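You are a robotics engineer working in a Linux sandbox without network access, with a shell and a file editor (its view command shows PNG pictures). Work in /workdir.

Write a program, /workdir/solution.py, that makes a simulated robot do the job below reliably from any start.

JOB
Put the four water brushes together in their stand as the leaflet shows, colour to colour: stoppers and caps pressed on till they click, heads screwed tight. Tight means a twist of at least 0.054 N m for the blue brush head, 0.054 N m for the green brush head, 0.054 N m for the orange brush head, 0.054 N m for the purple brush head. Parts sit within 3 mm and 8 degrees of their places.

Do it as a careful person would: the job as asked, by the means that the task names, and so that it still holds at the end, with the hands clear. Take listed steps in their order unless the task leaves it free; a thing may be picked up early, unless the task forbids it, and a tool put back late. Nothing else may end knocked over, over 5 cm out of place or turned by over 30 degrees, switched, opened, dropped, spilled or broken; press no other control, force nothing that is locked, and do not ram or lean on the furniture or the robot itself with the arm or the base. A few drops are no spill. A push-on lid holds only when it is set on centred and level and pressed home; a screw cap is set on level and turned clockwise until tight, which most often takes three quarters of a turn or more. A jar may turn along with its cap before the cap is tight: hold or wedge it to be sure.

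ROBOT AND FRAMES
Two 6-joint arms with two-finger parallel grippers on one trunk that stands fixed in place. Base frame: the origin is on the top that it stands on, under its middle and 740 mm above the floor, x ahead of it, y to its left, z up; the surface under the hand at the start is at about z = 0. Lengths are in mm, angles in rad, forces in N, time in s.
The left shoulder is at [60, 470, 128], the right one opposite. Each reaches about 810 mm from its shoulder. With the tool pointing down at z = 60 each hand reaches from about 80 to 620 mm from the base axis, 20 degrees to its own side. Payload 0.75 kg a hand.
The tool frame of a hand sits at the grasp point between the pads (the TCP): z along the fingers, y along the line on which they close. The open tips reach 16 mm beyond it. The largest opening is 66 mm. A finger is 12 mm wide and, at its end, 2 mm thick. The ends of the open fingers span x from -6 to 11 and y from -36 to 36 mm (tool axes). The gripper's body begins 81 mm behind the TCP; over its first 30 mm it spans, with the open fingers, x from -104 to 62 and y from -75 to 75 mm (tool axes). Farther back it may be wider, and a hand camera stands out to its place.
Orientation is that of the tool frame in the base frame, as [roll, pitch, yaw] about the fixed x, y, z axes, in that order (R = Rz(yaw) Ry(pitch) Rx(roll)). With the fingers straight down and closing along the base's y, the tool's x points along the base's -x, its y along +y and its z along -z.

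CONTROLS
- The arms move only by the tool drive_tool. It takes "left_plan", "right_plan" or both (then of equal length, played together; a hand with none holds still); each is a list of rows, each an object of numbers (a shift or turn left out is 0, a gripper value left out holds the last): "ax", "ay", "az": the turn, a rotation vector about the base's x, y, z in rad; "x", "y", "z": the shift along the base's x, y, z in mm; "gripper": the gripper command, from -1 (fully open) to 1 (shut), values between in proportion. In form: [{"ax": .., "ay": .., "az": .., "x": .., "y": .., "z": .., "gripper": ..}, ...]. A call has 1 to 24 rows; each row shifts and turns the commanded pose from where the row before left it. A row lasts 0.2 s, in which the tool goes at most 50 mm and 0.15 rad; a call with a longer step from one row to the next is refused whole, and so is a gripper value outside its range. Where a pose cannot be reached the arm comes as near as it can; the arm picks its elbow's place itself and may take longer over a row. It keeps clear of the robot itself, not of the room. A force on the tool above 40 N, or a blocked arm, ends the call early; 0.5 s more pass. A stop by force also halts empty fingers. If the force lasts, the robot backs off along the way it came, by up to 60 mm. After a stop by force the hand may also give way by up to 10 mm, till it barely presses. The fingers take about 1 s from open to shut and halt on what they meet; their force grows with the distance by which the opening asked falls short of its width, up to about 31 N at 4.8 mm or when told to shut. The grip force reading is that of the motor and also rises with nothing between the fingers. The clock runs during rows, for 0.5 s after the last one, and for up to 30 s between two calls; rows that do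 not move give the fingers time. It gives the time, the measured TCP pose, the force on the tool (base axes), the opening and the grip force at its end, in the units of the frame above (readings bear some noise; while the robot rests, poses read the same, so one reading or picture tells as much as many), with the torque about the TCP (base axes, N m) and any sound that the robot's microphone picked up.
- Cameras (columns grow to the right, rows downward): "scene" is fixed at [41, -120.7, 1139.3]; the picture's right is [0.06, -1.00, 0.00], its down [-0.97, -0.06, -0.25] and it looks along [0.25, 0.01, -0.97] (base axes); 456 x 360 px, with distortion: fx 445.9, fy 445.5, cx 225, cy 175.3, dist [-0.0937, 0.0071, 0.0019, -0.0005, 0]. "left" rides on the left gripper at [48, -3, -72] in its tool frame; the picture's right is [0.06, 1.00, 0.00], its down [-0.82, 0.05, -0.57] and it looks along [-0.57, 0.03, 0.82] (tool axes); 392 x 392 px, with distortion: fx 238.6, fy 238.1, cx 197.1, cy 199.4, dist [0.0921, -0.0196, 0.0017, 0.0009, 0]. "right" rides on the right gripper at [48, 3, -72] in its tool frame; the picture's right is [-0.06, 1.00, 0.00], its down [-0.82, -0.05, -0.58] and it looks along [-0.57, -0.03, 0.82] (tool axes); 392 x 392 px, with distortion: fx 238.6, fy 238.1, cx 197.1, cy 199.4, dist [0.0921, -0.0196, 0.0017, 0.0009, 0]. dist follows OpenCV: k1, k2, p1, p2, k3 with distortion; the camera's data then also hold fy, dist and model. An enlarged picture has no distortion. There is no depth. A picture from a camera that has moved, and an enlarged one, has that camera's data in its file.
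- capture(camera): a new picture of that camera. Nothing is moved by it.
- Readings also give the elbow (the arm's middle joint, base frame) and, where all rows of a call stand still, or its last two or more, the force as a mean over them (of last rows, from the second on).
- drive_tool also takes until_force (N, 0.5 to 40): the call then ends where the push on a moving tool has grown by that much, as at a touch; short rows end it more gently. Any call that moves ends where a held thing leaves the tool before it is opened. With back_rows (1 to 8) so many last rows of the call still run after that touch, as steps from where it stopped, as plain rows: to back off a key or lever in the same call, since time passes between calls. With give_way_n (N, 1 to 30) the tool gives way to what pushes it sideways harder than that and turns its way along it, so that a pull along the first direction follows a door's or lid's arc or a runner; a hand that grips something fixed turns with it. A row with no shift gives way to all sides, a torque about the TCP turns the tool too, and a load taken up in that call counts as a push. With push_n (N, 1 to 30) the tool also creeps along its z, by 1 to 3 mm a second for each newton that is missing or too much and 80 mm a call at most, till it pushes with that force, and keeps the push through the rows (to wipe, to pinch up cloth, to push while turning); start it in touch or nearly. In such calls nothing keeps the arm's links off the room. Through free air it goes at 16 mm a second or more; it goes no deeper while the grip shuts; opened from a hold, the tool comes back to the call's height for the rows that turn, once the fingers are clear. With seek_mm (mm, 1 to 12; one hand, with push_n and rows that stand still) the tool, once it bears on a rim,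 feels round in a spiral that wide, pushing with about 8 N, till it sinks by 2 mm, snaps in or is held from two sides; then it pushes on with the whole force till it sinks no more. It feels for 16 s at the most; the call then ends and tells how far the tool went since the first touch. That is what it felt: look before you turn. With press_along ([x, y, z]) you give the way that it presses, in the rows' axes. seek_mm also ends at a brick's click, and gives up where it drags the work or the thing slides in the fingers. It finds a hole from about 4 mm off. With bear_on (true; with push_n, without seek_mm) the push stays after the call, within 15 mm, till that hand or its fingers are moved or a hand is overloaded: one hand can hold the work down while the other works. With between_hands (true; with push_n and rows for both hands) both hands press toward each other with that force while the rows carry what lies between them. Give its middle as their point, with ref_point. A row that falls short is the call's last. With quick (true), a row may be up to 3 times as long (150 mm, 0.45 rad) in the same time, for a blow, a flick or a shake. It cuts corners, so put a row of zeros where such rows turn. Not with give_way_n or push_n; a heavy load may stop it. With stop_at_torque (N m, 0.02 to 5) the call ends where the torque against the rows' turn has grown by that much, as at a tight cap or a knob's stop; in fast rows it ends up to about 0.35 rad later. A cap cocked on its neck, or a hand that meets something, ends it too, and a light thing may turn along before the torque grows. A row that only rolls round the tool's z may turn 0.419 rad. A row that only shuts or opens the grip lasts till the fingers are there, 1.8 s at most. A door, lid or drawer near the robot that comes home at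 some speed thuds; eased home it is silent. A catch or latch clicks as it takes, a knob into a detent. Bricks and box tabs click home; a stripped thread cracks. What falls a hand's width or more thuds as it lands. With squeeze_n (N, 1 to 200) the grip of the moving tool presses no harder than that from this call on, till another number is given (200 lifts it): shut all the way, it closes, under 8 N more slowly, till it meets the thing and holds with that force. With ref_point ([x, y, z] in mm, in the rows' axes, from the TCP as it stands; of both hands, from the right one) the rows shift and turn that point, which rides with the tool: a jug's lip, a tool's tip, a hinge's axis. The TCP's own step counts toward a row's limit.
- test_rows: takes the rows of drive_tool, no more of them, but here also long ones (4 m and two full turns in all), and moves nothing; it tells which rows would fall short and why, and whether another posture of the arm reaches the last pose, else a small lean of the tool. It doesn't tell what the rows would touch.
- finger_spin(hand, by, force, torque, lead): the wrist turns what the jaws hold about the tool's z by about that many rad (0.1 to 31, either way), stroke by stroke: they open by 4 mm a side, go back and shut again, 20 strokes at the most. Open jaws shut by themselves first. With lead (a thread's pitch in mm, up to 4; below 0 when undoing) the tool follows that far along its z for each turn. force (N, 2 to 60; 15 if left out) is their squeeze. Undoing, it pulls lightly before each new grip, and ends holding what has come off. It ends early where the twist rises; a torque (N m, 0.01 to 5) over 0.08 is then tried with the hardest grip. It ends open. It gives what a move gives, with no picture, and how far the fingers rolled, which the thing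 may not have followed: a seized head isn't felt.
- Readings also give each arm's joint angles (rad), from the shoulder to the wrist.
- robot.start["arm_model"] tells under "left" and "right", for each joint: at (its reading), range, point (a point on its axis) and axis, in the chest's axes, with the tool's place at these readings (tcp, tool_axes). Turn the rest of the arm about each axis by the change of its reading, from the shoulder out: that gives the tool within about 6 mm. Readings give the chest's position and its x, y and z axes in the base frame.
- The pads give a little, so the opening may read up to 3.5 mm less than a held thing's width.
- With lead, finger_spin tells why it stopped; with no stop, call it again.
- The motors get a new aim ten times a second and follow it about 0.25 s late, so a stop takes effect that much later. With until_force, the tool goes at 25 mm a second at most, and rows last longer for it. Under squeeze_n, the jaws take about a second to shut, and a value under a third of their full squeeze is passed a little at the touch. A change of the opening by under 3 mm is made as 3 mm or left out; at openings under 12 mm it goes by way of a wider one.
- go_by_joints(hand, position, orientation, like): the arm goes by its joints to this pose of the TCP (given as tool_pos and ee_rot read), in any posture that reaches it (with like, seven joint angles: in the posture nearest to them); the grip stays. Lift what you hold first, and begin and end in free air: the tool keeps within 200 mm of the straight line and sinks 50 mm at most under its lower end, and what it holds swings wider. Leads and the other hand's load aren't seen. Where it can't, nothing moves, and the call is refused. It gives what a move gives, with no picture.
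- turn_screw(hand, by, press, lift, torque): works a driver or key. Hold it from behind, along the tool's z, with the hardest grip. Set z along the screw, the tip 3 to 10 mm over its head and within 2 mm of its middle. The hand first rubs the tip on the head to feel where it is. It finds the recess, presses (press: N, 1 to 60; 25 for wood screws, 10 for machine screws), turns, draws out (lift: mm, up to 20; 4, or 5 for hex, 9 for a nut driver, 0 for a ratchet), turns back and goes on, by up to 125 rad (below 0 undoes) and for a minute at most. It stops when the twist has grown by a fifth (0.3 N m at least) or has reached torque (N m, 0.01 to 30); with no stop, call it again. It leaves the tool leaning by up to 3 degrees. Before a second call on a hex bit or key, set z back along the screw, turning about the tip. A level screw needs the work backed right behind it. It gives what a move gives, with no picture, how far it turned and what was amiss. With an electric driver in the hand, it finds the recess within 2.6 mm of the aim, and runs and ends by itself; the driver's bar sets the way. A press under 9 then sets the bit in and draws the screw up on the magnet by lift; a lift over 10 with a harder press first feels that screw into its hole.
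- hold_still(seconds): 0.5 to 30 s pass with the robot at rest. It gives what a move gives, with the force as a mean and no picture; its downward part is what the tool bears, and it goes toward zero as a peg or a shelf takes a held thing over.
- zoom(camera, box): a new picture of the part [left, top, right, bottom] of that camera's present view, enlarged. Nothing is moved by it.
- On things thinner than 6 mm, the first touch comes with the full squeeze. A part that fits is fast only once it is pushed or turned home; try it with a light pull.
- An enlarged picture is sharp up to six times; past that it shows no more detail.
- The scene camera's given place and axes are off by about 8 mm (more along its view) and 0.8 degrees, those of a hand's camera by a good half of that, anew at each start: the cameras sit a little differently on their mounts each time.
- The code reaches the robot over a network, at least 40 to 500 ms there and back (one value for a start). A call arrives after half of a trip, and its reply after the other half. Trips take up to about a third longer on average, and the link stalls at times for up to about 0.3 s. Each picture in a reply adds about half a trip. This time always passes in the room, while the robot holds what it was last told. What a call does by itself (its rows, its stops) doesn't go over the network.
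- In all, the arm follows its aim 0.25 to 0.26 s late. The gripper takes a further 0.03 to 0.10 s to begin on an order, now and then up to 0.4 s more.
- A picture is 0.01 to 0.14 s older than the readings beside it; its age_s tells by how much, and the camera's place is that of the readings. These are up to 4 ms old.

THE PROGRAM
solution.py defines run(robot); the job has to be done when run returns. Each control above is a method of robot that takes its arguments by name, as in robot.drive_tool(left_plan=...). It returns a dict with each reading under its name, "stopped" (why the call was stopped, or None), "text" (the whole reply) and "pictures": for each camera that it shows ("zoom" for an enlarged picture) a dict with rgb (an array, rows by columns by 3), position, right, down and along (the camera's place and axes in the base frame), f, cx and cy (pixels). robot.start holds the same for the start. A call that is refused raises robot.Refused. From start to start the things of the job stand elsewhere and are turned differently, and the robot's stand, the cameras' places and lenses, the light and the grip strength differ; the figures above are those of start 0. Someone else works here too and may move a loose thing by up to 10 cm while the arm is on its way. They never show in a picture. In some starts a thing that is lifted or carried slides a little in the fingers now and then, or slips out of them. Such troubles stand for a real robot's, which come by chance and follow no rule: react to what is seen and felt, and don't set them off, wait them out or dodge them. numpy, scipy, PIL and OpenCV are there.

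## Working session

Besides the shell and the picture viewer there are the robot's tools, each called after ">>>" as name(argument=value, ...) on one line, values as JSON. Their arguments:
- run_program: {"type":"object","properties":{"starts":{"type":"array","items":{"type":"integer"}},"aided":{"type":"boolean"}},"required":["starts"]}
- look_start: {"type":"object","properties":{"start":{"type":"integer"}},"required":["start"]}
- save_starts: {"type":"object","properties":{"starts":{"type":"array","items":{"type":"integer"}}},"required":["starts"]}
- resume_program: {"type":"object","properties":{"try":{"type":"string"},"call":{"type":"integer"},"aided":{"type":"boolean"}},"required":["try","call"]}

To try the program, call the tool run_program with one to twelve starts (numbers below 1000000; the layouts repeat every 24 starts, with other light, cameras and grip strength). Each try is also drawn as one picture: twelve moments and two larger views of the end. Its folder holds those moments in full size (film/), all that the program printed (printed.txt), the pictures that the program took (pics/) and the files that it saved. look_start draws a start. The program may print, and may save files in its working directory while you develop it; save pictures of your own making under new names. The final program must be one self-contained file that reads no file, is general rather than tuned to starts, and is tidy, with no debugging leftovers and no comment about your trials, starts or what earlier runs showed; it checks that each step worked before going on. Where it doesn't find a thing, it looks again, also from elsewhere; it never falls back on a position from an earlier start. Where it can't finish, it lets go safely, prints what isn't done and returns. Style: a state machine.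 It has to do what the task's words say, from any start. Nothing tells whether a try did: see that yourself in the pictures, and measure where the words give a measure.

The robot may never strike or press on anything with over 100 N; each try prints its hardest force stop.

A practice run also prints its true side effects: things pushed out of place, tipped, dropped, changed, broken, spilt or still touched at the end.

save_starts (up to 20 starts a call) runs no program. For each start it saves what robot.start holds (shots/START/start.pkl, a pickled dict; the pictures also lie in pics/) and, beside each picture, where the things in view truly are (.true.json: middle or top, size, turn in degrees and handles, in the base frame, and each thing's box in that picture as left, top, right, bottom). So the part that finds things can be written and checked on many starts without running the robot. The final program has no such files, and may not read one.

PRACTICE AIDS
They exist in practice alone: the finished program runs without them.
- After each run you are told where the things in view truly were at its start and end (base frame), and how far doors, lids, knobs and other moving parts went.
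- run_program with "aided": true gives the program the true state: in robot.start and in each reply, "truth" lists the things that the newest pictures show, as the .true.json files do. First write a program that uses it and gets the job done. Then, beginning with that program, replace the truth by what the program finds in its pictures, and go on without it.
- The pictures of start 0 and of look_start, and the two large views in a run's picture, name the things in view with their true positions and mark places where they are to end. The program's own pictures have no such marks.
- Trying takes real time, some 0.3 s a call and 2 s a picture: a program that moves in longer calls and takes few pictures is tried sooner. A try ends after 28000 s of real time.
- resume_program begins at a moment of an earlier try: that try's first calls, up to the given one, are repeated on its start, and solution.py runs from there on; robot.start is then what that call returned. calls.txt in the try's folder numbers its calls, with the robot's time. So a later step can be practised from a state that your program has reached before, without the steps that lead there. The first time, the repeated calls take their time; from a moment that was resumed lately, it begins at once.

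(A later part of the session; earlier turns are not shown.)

```bash
cd /workdir && cat dev/src/a_geometry.py dev/src/b_vision.py
```

```text
"""Puts four water brushes together in their stand.

Both arms first calibrate themselves on the stand and survey the table. Then each part is
picked up, turned upright, lined up by the hand camera, seated and checked, in the order of
the leaflet: barrels, stoppers, heads, caps. Lengths are in mm, angles in rad.
"""
import copy
import itertools
import numpy as np
import cv2
from scipy.optimize import least_squares
from scipy.spatial.transform import Rotation
import os, pickle, time  #DBG

# ---------------------------------------------------------------- geometry

X, Y, Z = np.eye(3)
rad = np.radians
norm = np.linalg.norm


def unit(v):
    return v / (norm(v, axis=-1, keepdims=True) + 1e-12)


def rot_x(a):
    c, s = np.cos(a), np.sin(a)
    return np.array([[1, 0, 0], [0, c, -s], [0, s, c]])


def rot_y(a):
    c, s = np.cos(a), np.sin(a)
    return np.array([[c, 0, s], [0, 1, 0], [-s, 0, c]])


def rot_z(a):
    c, s = np.cos(a), np.sin(a)
    return np.array([[c, -s, 0], [s, c, 0], [0, 0, 1]])


def turn(v):
    return cv2.Rodrigues(np.array(v, float))[0]


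def turn_of(R):
    return Rotation.from_matrix(R).as_rotvec()


def wrap(a):
    return (a + np.pi) % (2 * np.pi) - np.pi


def angle_between(a, b):
    return float(np.arccos(np.clip(unit(a) @ unit(b), -1, 1)))


def frame_along(z, x_hint):
    """Axes with the given z, and x as near as may be to the hint."""
    z = unit(np.asarray(z, float))
    y = np.cross(z, x_hint)
    y = unit(y if norm(y) > 1e-6 else np.cross(z, np.roll(x_hint, 1)))
    return np.column_stack([np.cross(y, z), y, z])


class Pose:
    """A rigid placement: axes R and origin p."""

    def __init__(self, R=None, p=(0, 0, 0)):
        self.R = np.eye(3) if R is None else R
        self.p = np.array(p, float)

    def __mul__(self, other):
        return Pose(self.R @ other.R, self.p + self.R @ other.p)

    def __call__(self, points):
        return np.asarray(points, float) @ self.R.T + self.p

    def inverse(self):
        return Pose(self.R.T, -self.p @ self.R)

    def local(self, points):
        return (np.asarray(points, float) - self.p) @ self.R

    def shifted(self, shift):
        return Pose(self.R, self.p + shift)

    def nudged(self, step):
        """The pose after a shift (step[:3]) and a turn (step[3:]) in its own axes."""
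        return Pose(self.R @ turn(step[3:]), self.p + self.R @ step[:3])

    def step_to(self, other):
        return np.r_[self.local(other.p), turn_of(self.R.T @ other.R)]

    @property
    def axis(self):
        return self.R[:, 2]


def flat_pose(x, y, yaw):
    return Pose(rot_z(yaw), (x, y, 0))


def yaw_of(pose):
    return float(np.arctan2(pose.R[1, 0], pose.R[0, 0]))


def pointing(azimuth, dip, roll=0.0):
    """Tool axes that point along an azimuth, dipped below level; at roll 0 the camera is below."""
    return rot_z(azimuth) @ rot_y(dip) @ rot_x(roll) @ rot_y(np.pi / 2)


class Chain:
    """Kinematics of one six-joint arm."""
    UPPER = np.array([59.55, 0, 300.0])
    FORE = 300.0
    HAND = 199.75
    TOOL = rot_y(np.pi / 2)
    MASS = (0.9, 0.75, 0.9)

    def __init__(self, model, chest):
        keep = [0, 1, 3, 4, 5, 6]
        self.low, self.high = np.array(model["range"], float)[keep].T
        self.shoulder = np.array(model["point"][1], float) + [0, 0, round(chest[2])]
        mirror = np.sign(model["axis"][0][2])
        self.sign = np.array([mirror, 1, 1, mirror, 1, mirror])

    def links(self, q):
        """The tool's pose, a point on each joint's axis, and the axes."""
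        q = q * self.sign
        waist = rot_z(q[0])
        upper = waist @ rot_y(q[1])
        fore = upper @ rot_y(q[2] - np.pi / 2)
        rolled = fore @ rot_x(q[3])
        hand = rolled @ rot_y(q[4]) @ rot_x(q[5])
        elbow = self.shoulder + upper @ self.UPPER
        wrist = elbow + fore[:, 0] * self.FORE
        points = np.array([self.shoulder, self.shoulder, elbow, wrist, wrist, wrist])
        axes = np.array([Z, waist[:, 1], waist[:, 1], fore[:, 0], rolled[:, 1], hand[:, 0]])
        return Pose(hand @ self.TOOL, wrist + hand[:, 0] * self.HAND), points, axes * self.sign[:, None]

    def forward(self, q):
        return self.links(q)[0]

    def jacobian(self, q):
        tool, points, axes = self.links(q)
        return np.vstack([np.cross(axes, tool.p - points).T, axes.T])

    def weight_torque(self, q):
        """What the arm's own weight puts on each joint, in N m."""
        tool, points, axes = self.links(q)
        shoulder, elbow, wrist = points[1:4]
        centres = (shoulder + 0.75 * (elbow - shoulder), (elbow + wrist) / 2, wrist + 85 * tool.axis)
        torque = np.zeros(6)
        for mass, centre, n in zip(self.MASS, centres, (2, 3, 6)):
            arm = centre - points[:n]
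            torque[:n] += 0.00981 * mass * (axes[:n, 1] * arm[:, 0] - axes[:n, 0] * arm[:, 1])
        return torque

    def inverse(self, tool):
        """Both wrist solutions, or none where the pose is out of reach."""
        w = tool.p - tool.axis * self.HAND - self.shoulder
        out, reach, upper = np.hypot(w[0], w[1]), norm(w), norm(self.UPPER)
        if not 60 < reach < upper + self.FORE - 0.01:
            return []
        waist = np.arctan2(w[1], w[0])
        rise = np.arctan2(w[2], out) + np.arccos((upper ** 2 + reach ** 2 - self.FORE ** 2) / (2 * upper * reach))
        lean = np.arctan2(self.UPPER[2], self.UPPER[0]) - rise
        dip = np.arctan2(upper * np.sin(rise) - w[2], out - upper * np.cos(rise))
        M = (rot_z(waist) @ rot_y(dip)).T @ tool.R @ self.TOOL.T
        bend = np.arccos(np.clip(M[0, 0], -1, 1))
        return [self.sign * [waist, lean, dip - lean + np.pi / 2, np.arctan2(s * M[1, 0], -s * M[2, 0]),
                             s * bend, np.arctan2(s * M[0, 1], s * M[0, 2])] for s in (1, -1)]

    def room(self, q):
        """How far the joints are from their nearest end."""
        return float(min((q - self.low).min(), (self.high - q).min()))

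    def postures(self, tool, margin=0.1):
        return [q for q in self.inverse(tool) if self.room(q) > margin and q[2] > 0.42]

    def nearest(self, tool, near):
        found = [near + wrap(q - near) for q in self.inverse(tool)]
        return min(found, key=lambda q: np.abs(q - near).sum()) if found else None

    def blend(self, tool, q_read, trust):
        """Joint angles that agree best with a pose reading and with angles known to within trust."""
        q = q_read.copy()
        weight = np.repeat([1 / 0.15, 1 / 0.001], 3)
        for _ in range(2):
            now = self.forward(q)
            miss = np.r_[tool.p - now.p, turn_of(tool.R @ now.R.T)]
            A = np.vstack([self.jacobian(q) * weight[:, None], np.eye(6) / trust])
            q = q + np.linalg.lstsq(A, np.r_[miss * weight, (q_read - q) / trust], rcond=None)[0]
        return q


# ---------------------------------------------------------------- pictures

COLOURS = ("blue", "green", "orange", "purple")
DARK, LIGHT, PAPER = "dark", "light", "paper"


def likeness(rgb, colour):
    """How much pixels look like a colour: about 0 for wood and 1 for the colour itself."""
    r, g, b = (np.log(rgb[..., i] + 10.0) for i in range(3))
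    if colour == "blue":
        value = np.minimum(0.35 - 1.2 * (r - g), 0.45 - 1.2 * (g - b))
    elif colour == "green":
        value = np.minimum(0.27 - 1.05 * (r - g), 0.1 + 1.5 * (g - b))
    elif colour == "purple":
        value = np.minimum(0.35 - 0.97 * (g - b), 0.1 + 1.7 * (r - g))
    elif colour == "orange":
        value = np.minimum((0.25 * rgb[..., 0] + 0.5 * rgb[..., 1] - rgb[..., 2] - 15) / 45, 5 * (r - g))
    elif colour == PAPER:
        value = np.minimum(1.3 - 3.5 * np.abs(r - g) - 1.2 * np.abs(g - b - 0.1), 1.5 * (g - 3.9))
    else:
        return r * (-0.8 if colour == DARK else 1.6)
    return np.clip(value, -0.1, 1.2)


def finger_outline(opening):
    """Corners of the two fingers in the tool frame."""
    levels = ((16, -2, 7, 2), (0, -8, 11, 10), (-20, -17, 21, 19), (-38, -25, 31, 26), (-62, -22, 27, 27))
    return [np.array([(x, side * (opening / 2 + y), z) for z, back, front, thick in levels
                      for x in (back, front) for y in (0, thick)], float) for side in (1, -1)]


class View:
    """A picture without distortion, with the place of its camera."""

    def __init__(self, picture, camera, tool, opening):
        self.rgb = np.asarray(picture["rgb"], np.float32)
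        self.f = np.array([picture["f"], picture.get("fy", picture["f"])], float)
        self.centre = np.array([picture["cx"], picture["cy"]], float)
        self.size = np.array(self.rgb.shape[1::-1])
        self.camera, self.tool = camera, tool
        self.maps = {}
        self.open = np.ones(self.rgb.shape[:2], np.float32)
        for finger in finger_outline(opening):
            self.hide(tool(finger), 1.0)

    def project(self, points):
        local = self.camera.local(points)
        return local[..., :2] / np.maximum(local[..., 2:], 1.0) * self.f + self.centre

    def rays(self, pixels):
        flat = (np.asarray(pixels, float) - self.centre) / self.f
        return unit(np.concatenate([flat, np.ones_like(flat[..., :1])], -1)) @ self.camera.R.T

    def on_level(self, pixels, height):
        rays = self.rays(pixels)
        return self.camera.p + rays * (height - self.camera.p[2]) / np.minimum(rays[..., 2:], -1e-3)

    def scale(self, point):
        """Pixels per mm at a point."""
        return self.f[0] / max(self.camera.local(point)[2], 1.0)

    def hull(self, points):
        """The outline of a convex thing, cut off just ahead of the camera."""
        depth = self.camera.local(points)[:, 2] - 15
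        front, back = points[depth > 0], points[depth <= 0]
        t = (depth[depth > 0, None] / (depth[depth > 0, None] - depth[depth <= 0]))[..., None]
        cuts = (front[:, None] * (1 - t) + back * t).reshape(-1, 3)
        return cv2.convexHull(np.clip(self.project(np.vstack([front, cuts])), -3e4, 3e4).round().astype(np.int32))

    def hide(self, corners, margin):
        """Marks what lies behind a convex thing as not seen."""
        depth = self.camera.local(corners)[:, 2]
        if depth.max() > 20:
            hull = self.hull(corners)
            cv2.fillConvexPoly(self.open, hull, 0)
            cv2.polylines(self.open, [hull], True, 0, max(1, int(2 * margin * self.f[0] / max(depth.mean(), 60))))

    def without(self, things, margin=0.7):
        """A copy in which what lies behind the given convex things is not seen."""
        view = copy.copy(self)
        view.open = self.open.copy()
        for corners in things:
            view.hide(corners, margin)
        return view

    def sample(self, image, pixels, border=None):
        grid = np.clip(pixels, -1e3, 1e4).reshape(-1, pixels.shape[-2], 2).astype(np.float32)
        mode = cv2.BORDER_REPLICATE if border is None else cv2.BORDER_CONSTANT
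        out = [cv2.remap(image, grid[i:i + 30000], None, cv2.INTER_LINEAR, borderMode=mode, borderValue=border or 0)
               for i in range(0, len(grid), 30000)]
        return np.concatenate(out).reshape(pixels.shape[:-1] + image.shape[2:])

    def sees(self, points):
        return self.sample(self.open, self.project(points), 0) > 0.99

    def map(self, colour):
        if colour not in self.maps:
            self.maps[colour] = likeness(cv2.GaussianBlur(self.rgb, (0, 0), 0.7), colour).astype(np.float32)
        return self.maps[colour]


class Edges:
    """Points on a thing's edges, in its own frame, each with the edge's direction, the way to its
    inner side, and the colour that this side has."""

    def __init__(self, points, along, inward, colours):
        self.points, self.along, self.inward = (np.array(a, float).reshape(-1, 3) for a in (points, along, inward))
        self.colours = np.array(colours)

    @staticmethod
    def joined(many):
        return Edges(*(np.concatenate([getattr(e, name) for e in many]) for name in ("points", "along", "inward", "colours")))

    @staticmethod
    def line(a, b, inward, colour, n):
        a, b = np.array(a, float), np.array(b, float)
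        return Edges(np.linspace(a, b, n + 2)[1:-1], [unit(b - a)] * n, [inward] * n, [colour] * n)

    @staticmethod
    def circle(centre, radius, colour, n, inward=None):
        out = np.array([rot_z(a) @ X for a in np.arange(n) * 2 * np.pi / n])
        return Edges(centre + radius * out, np.cross(Z, out), -out if inward is None else [inward] * n, [colour] * n)

    def only(self, keep):
        return Edges(self.points[keep], self.along[keep], self.inward[keep], self.colours[keep])

    def in_view(self, view, pose):
        """Their pixels and the outward normals in the picture."""
        pixels = view.project(pose(self.points))
        along = unit(view.project(pose(self.points + 0.05 * self.along)) - pixels)
        normals = np.column_stack([along[:, 1], -along[:, 0]])
        inward = view.project(pose(self.points + 0.05 * self.inward)) - pixels
        return pixels, normals * np.where((inward * normals).sum(1) > 0, -1, 1)[:, None]


def find_edges(view, pixels, normals, colours, reach):
    """For each point, how far along its normal the picture shows the edge, and whether it does."""
    step, half = 0.5, 4
    n = int(np.ceil(reach / step)) + 2 * half
    offsets = np.arange(-n, n + 1) * step
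    places = pixels[:, None] + normals[:, None] * offsets[None, :, None]
    profile = view.sample(view.rgb, places)
    value = np.zeros(profile.shape[:2])
    for colour in set(colours):
        value[colours == colour] = likeness(profile[colours == colour], colour)
    total = np.cumsum(value, 1)
    at = np.arange(2 * half, len(offsets) - 2 * half)
    drop = ((total[:, at - 1] - total[:, at - half - 2]) - (total[:, at + half + 1] - total[:, at])) / (half + 1)
    best = np.argmax(drop * (1 - 0.25 * (offsets[at] / reach) ** 2), 1)
    rows, k = np.arange(len(pixels)), at[best]
    window = profile[rows[:, None], k[:, None] + np.arange(-half - 1, half + 2)]
    inner, outer = window[:, :2].mean(1), window[:, -2:].mean(1)
    contrast = inner - outer
    share = np.einsum("nkc,nc->nk", window[:, 1:-1] - outer[:, None], contrast) / ((contrast ** 2).sum(1)[:, None] + 1)
    share = np.clip(share, -0.1, 1.1)
    found = offsets[k] + step * (share.sum(1) - half - 0.5)
    seen = view.sample(view.open, (pixels + normals * found[:, None])[None], 0)[0] > 0.99
    return found, seen & (drop[rows, best] > 0.17)


class Fit:
    """A fitted pose, the share of the edge points in view that agree with it, and their number."""

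    def __init__(self, pose, share=0.0, count=0, information=None):
        self.pose, self.share, self.count, self.information = pose, share, count, information


def fit_pose(shape, views, start, spread, reaches, prior=None):
    """Moves a shape till its edges lie on those in the views.

    spread: how far the pose may be from the prior (a 6 x 6 covariance or six deviations, own axes).
    reaches: how far from the shape an edge is sought, in mm, round by round.
    """
    spread = np.asarray(spread, float)
    stiffness = np.linalg.inv(spread) if spread.ndim == 2 else np.diag(spread ** -2.0)
    pose, prior, result = start, prior or start, Fit(start)
    for reach in reaches:
        rows, misses, widths, total = [], [], [], 0
        for view in views:
            edges = shape.edges(view, pose)
            if len(edges.points):
                edges = edges.only(view.sees(pose(edges.points)[None])[0])
            if len(edges.points) == 0:
                continue
            total += len(edges.points)
            scale = view.scale(pose(edges.points.mean(0)))
            pixels, normals = edges.in_view(view, pose)
            found, good = find_edges(view, pixels, normals, edges.colours, max(2.0, reach * scale))
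            steps = np.diag([0.01] * 3 + [1e-4] * 3)
            slope = [((view.project(pose.nudged(s)(edges.points)) - pixels) * normals).sum(1) / s.sum() for s in steps]
            noise = 0.8 + 0.08 * scale
            rows.append(np.array(slope).T[good] / noise)
            misses.append(found[good] / noise)
            widths.append(np.full(good.sum(), max(0.45, 0.22 * reach * scale) / noise))
        if total == 0 or sum(map(len, misses)) < 8:
            return Fit(pose)
        J, miss, width = np.vstack(rows), np.concatenate(misses), np.concatenate(widths)
        step, pull = np.zeros(6), pose.step_to(prior)
        for widen in (3, 2, 1.4, 1, 1, 1):
            weight = 1 / (1 + ((miss - J @ step) / (widen * width)) ** 2) ** 1.5
            information = J.T @ (J * weight[:, None])
            step = np.linalg.solve(information + stiffness, J.T @ (weight * miss) + stiffness @ pull)
        pose = pose.nudged(step)
        agree = int((np.abs(miss - J @ step) < 1.0).sum())
        result = Fit(pose, agree / total, agree, information)
    return result


def blobs(mask, least):
    """Pixel lists of the patches in a mask."""
    count, labels, stats, _ = cv2.connectedComponentsWithStats(mask.astype(np.uint8))
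    return [np.argwhere(labels == i)[:, ::-1].astype(float) for i in range(1, count) if stats[i, 4] >= least]
```

```bash
cd /workdir && cat dev/src/c_stand.py dev/src/d2_furniture.py dev/src/d_parts.py
```

```text
# ---------------------------------------------------------------- the stand

class StandShape:
    """The stand. Its x runs along the row of holes from blue to purple; the colour marks are at -y."""
    TOP, PLATE, FLOOR = 46.0, 6.0, 14.0
    HOLE_X = dict(zip(COLOURS, (-90.0, -30.0, 30.0, 90.0)))
    G = dict(hx=11.0, hy=8.5, px=14.0, p0=-30.95, p1=-15.0, b0=-33.9, b1=26.1, s0=19.85, s1=35.7, pl=125.0, w0=-48.1, w1=40.1, ph=8.15, bl=120.0)

    def __init__(self, g=None):
        g = self.g = g or self.G
        rows = []

        def line(a, b, inward, colour, n, facing, hole=None):
            a, b = np.array(a, float), np.array(b, float)
            for t in (np.arange(n) + 1) / (n + 1):
                rows.append((a + t * (b - a), unit(b - a), inward, colour, facing, hole))

        def rectangle(centre, u, v, colour, facing, hole=None):
            centre = np.array(centre, float)
            for a, b, n in ((u, v, 5), (v, u, 4)):
                for s in (1, -1):
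                    line(centre + s * b - a, centre + s * b + a, -s * unit(b), colour, n, facing, hole)

        for colour, x in self.HOLE_X.items():
            rectangle((x, 0, self.TOP), g["hx"] * X, g["hy"] * Y, DARK, Z, colour)
            if colour != "orange":
                rectangle((x, (g["p0"] + g["p1"]) / 2, self.TOP), g["px"] * X, (g["p1"] - g["p0"]) / 2 * Y, colour, Z)
                rectangle((x, g["b0"], (g["s0"] + g["s1"]) / 2), g["px"] * X, (g["s1"] - g["s0"]) / 2 * Z, colour, -Y)
        for s, block, plate in ((-1, g["b0"], g["w0"]), (1, g["b1"], g["w1"])):
            line((-120, block, g["ph"]), (120, block, g["ph"]), s * Y, DARK, 14, s * Y)
            line((-120, plate, 0), (120, plate, 0), Z, DARK, 14, s * Y)
        self.all = Edges(*list(zip(*rows))[:4])
        self.facing = np.array([row[4] for row in rows])
        self.hole = np.array([row[5] or "" for row in rows])
        self.filled = set()

    def edges(self, view, pose):
        to_eye = unit(pose.local(view.camera.p) - self.all.points)
        keep = ((to_eye * self.facing).sum(1) > 0.15) & (view.camera.local(pose(self.all.points))[:, 2] > 25)
        return self.all.only(keep & ~np.isin(self.hole, list(self.filled)))


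def contrast_score(view, shape, pose):
    """A rough measure of how well a shape's edges lie on those of the picture."""
    edges = shape.edges(view, pose)
    if len(edges.points) == 0:
        return 0.0
    inner, outer = (view.project(pose(edges.points + s * edges.inward)) for s in (2.5, -2.5))
    seen = view.sample(view.open, inner[None], 0)[0] > 0.99
    score = 0.0
    for colour in set(edges.colours[seen]):
        take = seen & (edges.colours == colour)
        step = view.sample(view.map(colour), inner[take][None]) - view.sample(view.map(colour), outer[take][None])
        score += np.clip(step, -0.4, 0.4).sum()
    return score


def stand_guesses(view):
    """Poses of the stand that would put two of its colour marks on patches in the picture."""
    g = StandShape.G
    marks = {}
    for colour in ("blue", "green", "purple"):
        marks[colour] = []
        for pixels in blobs((view.map(colour) > 0.5) & (view.open > 0.5), 12):
            if view.rays(pixels.mean(0))[2] < -0.3:
                points = view.on_level(pixels, StandShape.TOP)
                if 6 < np.sqrt(points.var(0).sum()) < 15:
                    marks[colour].append(points.mean(0))
    for one, two in itertools.combinations(marks, 2):
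        gap = StandShape.HOLE_X[two] - StandShape.HOLE_X[one]
        for a, b in itertools.product(marks[one], marks[two]):
            stretch = norm(b - a) / gap
            if 0.8 < stretch < 1.25:
                middle = view.camera.p + ((a + b) / 2 - view.camera.p) / stretch
                R = rot_z(np.arctan2(*(b - a)[1::-1]))
                mark = [(StandShape.HOLE_X[one] + StandShape.HOLE_X[two]) / 2, (g["p0"] + g["p1"]) / 2, StandShape.TOP]
                yield Pose(R, middle - R @ mark)


def fit_stand(view, shape, expected):
    """The stand as it appears in a view, sought at the expected pose first and then anywhere."""
    spread, best = (30, 30, 30, 0.1, 0.1, 0.1), Fit(None)
    if expected is not None:
        best = fit_pose(shape, [view], expected, spread, (4, 3, 2, 1.5, 1))
    if best.share < 0.75:
        guesses = sorted(stand_guesses(view), key=lambda pose: -contrast_score(view, shape, pose))
        for guess in guesses[:3]:
            fit = fit_pose(shape, [view], guess, spread, (7, 5, 4, 3, 2, 1.5, 1))
            if fit.count * fit.share > best.count * best.share:
                best = fit
    return best if best.share > 0.6 and best.count > 70 else None


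# ---------------------------------------------------------------- the peg board and the leaflet

class BoardShape:
    """The peg board. Its x runs along the row of holes, which is at -y."""
    TOP = 14.0
    G = dict(hx=95.0, y0=-80.0, y1=80.0, pitch=48.0, row=-55.0, hr=4.6)  #DBG

    def __init__(self, g=None):
        g = self.g = g or self.G
        self.holes = np.array([(k * g["pitch"], g["row"], self.TOP) for k in (-1.5, -0.5, 0.5, 1.5)])
        corners = np.array([(-g["hx"], g["y0"], self.TOP), (g["hx"], g["y0"], self.TOP), (g["hx"], g["y1"], self.TOP), (-g["hx"], g["y1"], self.TOP)])
        sides = [Edges.line(a, b, np.cross(Z, unit(b - a)), LIGHT, 16) for a, b in zip(corners, np.roll(corners, -1, 0))]
        self.all = Edges.joined(sides + [Edges.circle(hole, g["hr"], DARK, 8) for hole in self.holes])
        self.pegs = np.array([(x, y, 0) for x in self.holes[:, 0] for y in (0, 55)])

    def edges(self, view, pose):
        return self.all

    def distance(self, points):
        """How far points, in its own frame, are from it."""
        pegs = norm(points[:, None, :2] - self.pegs[:, :2], axis=2).min(1) - 6
        above = points[:, 2] - 21.5
        pegs = np.hypot(np.maximum(pegs, 0), np.maximum(above, 0)) + np.minimum(np.maximum(pegs, above), 0)
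        return np.minimum(pegs, box_distance(points, (-95, -80, -20), (95, 80, self.TOP)))

    def guesses(self, view):
        """Poses that would put two of its holes on dark spots in a picture."""
        dark = view.map(DARK)
        spots = []
        for pixels in blobs((dark - cv2.blur(dark, (25, 25)) > 0.3) & (view.open > 0.5), 20):
            points = view.on_level(pixels, self.TOP)
            spread = np.sqrt(np.linalg.eigvalsh(np.cov(points[:, :2].T)))
            if 1.3 < spread[0] and spread[1] < 3.2:
                spots.append(points.mean(0))
        for a, b in itertools.permutations(spots, 2):
            R = rot_z(np.arctan2(*(b - a)[1::-1]))
            for one, two in itertools.combinations(self.holes, 2):
                if abs(norm(b - a) / norm(two - one) - 1) < 0.06:
                    yield Pose(R, (a + b) / 2 - R @ (one + two) / 2)

    def find(self, views):
        guesses = [pose for view in views for pose in self.guesses(view)]
        if not guesses:
            return None
        pose = max(guesses, key=lambda pose: sum(contrast_score(view, self, pose) for view in views))
        fit = fit_pose(self, views, pose, (10, 10, 1.5, 0.004, 0.004, 0.1), (5, 4, 3, 2, 2))
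        return fit if fit.share > 0.3 else None


class LeafletShape:
    """The leaflet's front. Its frame is at the middle of its foot, with x towards its back."""
    HALF, HEIGHT, LEAN = 210.0, 266.0, rad(20)

    def __init__(self):
        up = rot_y(self.LEAN) @ Z
        self.all = Edges.joined([Edges.line(-self.HALF * Y + up, self.HALF * Y + up, up, PAPER, 30)] +
                                [Edges.line(s * self.HALF * Y, s * self.HALF * Y + 50 * up, -s * Y, PAPER, 9) for s in (1, -1)])
        depth = self.HEIGHT * np.tan(self.LEAN)
        self.corners = np.array([(x, y, z) for x, z in ((0, 0), (2 * depth, 0), (depth, self.HEIGHT)) for y in (-self.HALF, self.HALF)])

    def edges(self, view, pose):
        return self.all

    def find(self, views):
        shifts = np.array(list(itertools.product(np.arange(400, 620, 4.0), np.arange(-120, 121, 6.0), [0])))
        best = (0, None)
        views = [view for view in views if (view.map(PAPER) * view.open > 0.6).mean() > 0.01]
        for yaw in rad(np.arange(-10, 10.1, 1.25)):
            score = np.zeros(len(shifts))
            sides = [shifts[:, None] + (self.all.points + gap * self.all.inward) @ rot_z(yaw).T for gap in (5, -6)]
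            for view in views:
                inner, outer = (view.project(points) for points in sides)
                seen = view.sample(view.open, inner, 0) * view.sample(view.open, outer, 0)
                score += (seen * (view.sample(view.map(PAPER), inner) - view.sample(view.map(PAPER), outer))).sum(1)
            best = max(best, (score.max(), Pose(rot_z(yaw), shifts[score.argmax()])), key=lambda item: item[0])
        if best[1] is None:
            return None
        fit = fit_pose(self, views, best[1], (10, 10, 0.1, 0.001, 0.001, 0.05), (7, 5, 3, 3))
        return fit if fit.count > 15 else None


# ---------------------------------------------------------------- the parts

KINDS = ("barrel", "stopper", "head", "cap")
SEAT = {"barrel": 0.0, "stopper": 87.0, "head": 86.5, "cap": 112.5}  # above the barrel's bottom


def ring(height, half_x, half_y=None, corner=None):
    """Points round a circle, or round a rectangle with rounded corners."""
    half_y, corner = half_y or half_x, corner or half_x
    angles = (np.arange(40) + 0.5) * np.pi / 20
    c, s = np.cos(angles), np.sin(angles)
    return np.column_stack([np.sign(c) * (half_x - corner) + corner * c,
                            np.sign(s) * (half_y - corner) + corner * s, np.full(40, float(height))])


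def depth_in(polygon, pixels):
    """How far pixels lie inside a convex polygon."""
    side = np.roll(polygon, -1, 0) - polygon
    normals = unit(np.column_stack([-side[:, 1], side[:, 0]]))
    normals *= np.sign(((polygon.mean(0) - polygon) * normals).sum())
    return ((pixels[:, None] - polygon) * normals).sum(2).min(1)


class Shape:
    """Convex pieces of one colour, and the seams at which the colour ends on a surface."""

    def __init__(self, colour, pieces, seams=(), lowest=-np.inf):
        self.colour, self.pieces, self.seams, self.lowest = colour, pieces, seams, lowest

    def edges(self, view, pose):
        """The outline as a camera sees it, above the lowest height."""
        scale = view.scale(pose(self.pieces[-1].mean(0)))
        pixels = [view.project(pose(piece)) for piece in self.pieces]
        orders = [cv2.convexHull(p.astype(np.float32), returnPoints=False)[:, 0] for p in pixels]
        hulls = [p[order] for p, order in zip(pixels, orders)]
        found = []
        for piece, order, hull in zip(self.pieces, orders, hulls):
            a, b = piece[order], piece[np.roll(order, -1)]
            lengths = norm(np.roll(hull, -1, 0) - hull, axis=1)
            total = np.cumsum(lengths)
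            at = np.linspace(0, total[-1], int(np.clip(total[-1] / 3, 14, 40 + total[-1] / scale / 2.5)), endpoint=False)
            k = np.searchsorted(total, at, "right")
            points = b[k] + (a[k] - b[k]) * ((total[k] - at) / lengths[k])[:, None]
            keep = np.ones(len(k), bool)
            for other in hulls:
                if other is not hull:
                    keep &= depth_in(other, view.project(pose(points))) < -0.5 * scale
            for seam in self.seams:
                keep &= np.abs(points[:, 2] - seam.points[0, 2]) > 0.5
            found.append(Edges(points, unit(b - a)[k], piece.mean(0) - points, [self.colour] * len(k)).only(keep))
        eye = pose.local(view.camera.p)
        found += [seam.only((unit(eye - seam.points) * unit(seam.points * [1, 1, 0])).sum(1) > 0.35) for seam in self.seams]
        edges = Edges.joined(found)
        return edges.only(pose(edges.points)[:, 2] > self.lowest)


class Part(Shape):
    """A part of a brush. Its z runs from the bottom up, as it stands in the finished brush."""
    TIP = {"blue": (1.9, 56), "green": (2.7, 59), "orange": (3.0, 62), "purple": (3.6, 63)}
    G = dict(bx=10.0, by=7.5, bc=3.5, bl=86.0, bn=96.0, nr=6.2, e0=2.0, e1=2.0, e2=2.0, e3=2.0, sr=6.0, sn=4.0, s9=9.0, sl=18.0,
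             hr=9.75, h26=26.0, hc=6.7, h34=34.0, h44=44.0, cr=9.0, c0=10.0, c1=32.5, cl=45.4)  #DBG

    def __init__(self, kind, colour, g=None):
        self.kind, self.name = kind, f"{colour} {kind}"
        self.pose = None
        self.grip = None
        self.holder = None
        self.placed = False
        self.done = False
        self.failures = 0
        g = g or self.G
        tip, tuft = self.TIP[colour]
        bx, by, bc = g["bx"], g["by"], g["bc"]
        # Convex coloured pieces as rings; seams where the colour ends on the surface; solid drums.
        pieces, seams, drums = {
            "barrel": ([[(0, bx - g["e0"], by - g["e0"], bc - 1), (g["e1"], bx, by, bc), (g["bl"] - g["e3"], bx, by, bc), (g["bl"], bx - g["e2"], by - g["e2"], bc - 1)],
                        [(g["bl"], g["nr"]), (g["bn"], g["nr"])]], [],
                       [(2.8, 0, 87, 8.4), (-2.8, 0, 87, 8.4), (0, 87, 97, 6.3)]),
            "stopper": ([[(0, 2.9), (2, g["sn"]), (g["s9"], g["sn"])], [(g["s9"], g["sr"]), (g["sl"] - 1, g["sr"]), (g["sl"], g["sr"] - 1)]], [],
                        [(0, 0, 9, 4), (0, 9, 18, 6)]),
            "head": ([[(0, g["hr"] - 0.35), (2, g["hr"]), (g["h26"] - 2, g["hr"]), (g["h26"], g["hr"] - 0.55)], [(g["h26"], g["hc"]), (g["h34"], g["hc"]), (g["h44"], tip)]], [],
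                     [(0, 0, 26, 9.75), (0, 26, 39, 6.7), (0, 39, tuft, tip + 0.5)]),
            "cap": ([[(0, g["cr"]), (g["c0"], g["cr"])], [(g["c1"], g["cr"]), (g["cl"] - 2.1, g["cr"]), (g["cl"], g["cr"] - 1.4)]], [(g["c0"], -Z), (g["c1"], Z)],
                    [(0, 0, 45.4, 9)])}[kind]
        super().__init__(colour, [np.vstack([ring(*r) for r in piece]) for piece in pieces],
                         [Edges.circle(height * Z, g["cr"], colour, 28, inward) for height, inward in seams])
        self.drums = np.array(drums, float)
        self.length = self.drums[:, 2].max()
        self.radius = {"barrel": 10.5, "stopper": 6.0, "head": 9.75, "cap": 9.0}[kind]
        self.middle = {"barrel": 44.0, "stopper": 12.0, "head": 15.0, "cap": 23.0}[kind]

    def where(self):
        """Its pose, whether it is held or not; None where that is not known."""
        return self.holder.tool() * self.grip if self.holder else self.pose

    def width_at(self, heights):
        """Half the width of the coloured pieces; 0 where there are none."""
        found = np.zeros_like(heights)
        for piece in self.pieces:
            rings = piece.reshape(-1, 40, 3)
            found = np.maximum(found, np.interp(heights, rings[:, 0, 2], rings[:, 0, 0], 0, 0))
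        return found

    def corners(self, pose=None):
        """Its convex pieces, in place."""
        return [(pose or self.pose)(piece[::2]) for piece in self.pieces]

    def ends(self, pose=None):
        return (pose or self.pose)([0 * Z, self.length * Z])

    def centre(self, pose=None):
        return (pose or self.pose)(self.middle * Z)

    def distance(self, points):
        """How far points are from it."""
        x, y, z = (column[:, None] for column in self.pose.local(points).T)
        middle, low, high, radius = self.drums.T
        out, along = np.hypot(x - middle, y) - radius, np.maximum(low - z, z - high)
        return (np.hypot(np.maximum(out, 0), np.maximum(along, 0)) + np.minimum(np.maximum(out, along), 0)).min(1)

    def underside(self):
        return float(np.vstack(self.corners())[:, 2].min())

    def balls(self, pose):
        """Balls (x, y, z, radius) that fill it."""
        rows = []
        for x, low, high, r in self.drums:
            end = min(r, (high - low) / 2)
            rows += [(*pose([x, 0, z]), r) for z in np.linspace(low + end, high - end, 1 + int((high - low) / r / 1.5))]
        return np.array(rows)

    def lying(self, centre, yaw):
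        """Its pose when it lies with its middle at a point, its y upward."""
        R = rot_z(yaw) @ np.column_stack([Y, Z, X])
        return Pose(R, centre - R @ Z * self.middle)

    def flipped(self, pose):
        """The pose with top and bottom of the coloured pieces exchanged."""
        return pose * Pose(rot_y(np.pi), self.pieces[1][:, 2].max() * Z)

    def match(self, view, image, centres, yaws):
        """For lying poses (centres by yaws), the area in mm2 by which the part's colour outweighs its lack."""
        step = {"barrel": 4.0, "stopper": 1.8}.get(self.kind, 2.8)
        s, w = (a.ravel() for a in np.meshgrid(np.arange(step / 2, self.length, step), step * np.arange(-3, 4)))
        cover = np.clip((self.width_at(s) - np.abs(w)) / step + 0.5, 0, 1) * (self.width_at(s) > 0)
        if self.kind == "cap":
            cover -= 0.3 * (np.abs(s - 21.3) < 5) * (np.abs(w) < 7)
        s, w, cover = s[cover != 0] - self.middle, w[cover != 0], cover[cover != 0]
        axes = np.column_stack([np.cos(yaws), np.sin(yaws), 0 * yaws])
        sides = unit(np.cross(axes, centres.mean(0) - view.camera.p))
        offsets = s[:, None] * axes[:, None] + w[:, None] * sides[:, None]
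        return view.sample(image, view.project(centres[:, None, None] + offsets), 0) @ cover * step ** 2


LYING_SPREAD = (10, 3, 10, 0.2, 0.4, 0.02)


def fit_either_way(part, views, pose, spread, reaches):
    """Fits a part as it is expected to lie and the other way round; returns the better fit."""
    starts = [pose] + ([part.flipped(pose)] if part.kind != "head" else [])
    return max((fit_pose(part, views, start, spread, reaches) for start in starts), key=lambda fit: fit.share)


def colour_image(view, colour):
    """How much a colour stands out in a view, with enclosed gleams filled in."""
    value = view.map(colour)
    if colour == "orange":
        side = int(np.clip(34 * view.scale(view.on_level(view.size / 2, 9)), 15, 200))
        value = value - np.maximum(cv2.morphologyEx(value, cv2.MORPH_OPEN, np.ones((side, side))), 0) + 0.1
    mask = ((value > 0.5) * view.open).astype(np.uint8)
    outlines = cv2.findContours(mask, cv2.RETR_EXTERNAL, cv2.CHAIN_APPROX_SIMPLE)[0]
    filled = cv2.drawContours(mask.copy(), outlines, -1, 1, -1)
    return np.where(filled > mask, 0.9, value).astype(np.float32)


def spot_parts(view, parts, level_at):
    """Explains the patches of one colour in a view by the given parts.

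    Returns (part, fit, share in sight) for each patch; level_at tells what a point lies on.
    """
    found, value = [], colour_image(view, parts[0].colour)
    for _ in range(10):
        mask = cv2.morphologyEx(((value > 0.5) * view.open).astype(np.uint8), cv2.MORPH_OPEN, np.ones((3, 3)))
        pixels = max(blobs(mask, 12), key=len, default=None)
        if pixels is None:
            break
        columns, rows = pixels.astype(int).T
        height = level_at(view.on_level(pixels.mean(0), 16)) + 8
        points = view.on_level(pixels, height)
        if view.rays(pixels.mean(0))[2] > -0.35 or len(pixels) < 20 * view.scale(points.mean(0)) ** 2:
            value[rows, columns] = 0
            continue
        image = (np.clip(value / min(np.percentile(value[rows, columns], 60), 1.0), 0, 1) - 0.42) * view.open
        cells = np.unique(np.round(points / [2.5, 2.5, height]), axis=0) * [2.5, 2.5, height]
        cells = cells[::1 + len(cells) // 250]
        options = []
        for part in parts:
            yaws = rad(np.arange(0, 360, {"barrel": 7.5, "stopper": 20}.get(part.kind, 12)))
            shift = 16 * np.column_stack([np.cos(yaws), np.sin(yaws), 0 * yaws]) * (part.kind == "cap")
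            scores = np.hstack([part.match(view, image, cells - s, yaws[k:k + 1]) for k, s in enumerate(shift)])
            i, k = np.unravel_index(np.argmax(scores), scores.shape)
            options.append((scores[i, k], part, part.lying(cells[i] - shift[k], yaws[k])))
        _, part, pose = max(options, key=lambda option: option[0])
        fit = fit_either_way(part, [view], pose, LYING_SPREAD, (4, 3, 2, 1.5, 1))
        if fit.share < 0.5:
            fit = Fit(pose)
        found.append((part, fit, float(view.sees(np.vstack(part.corners(fit.pose))[None]).mean())))
        rest = view.without(part.corners(fit.pose), 2.5).open > 0.5
        if rest[rows, columns].mean() > 0.8 or fit.share == 0:
            rest[rows, columns] = False
        value = value * rest
    return found
```

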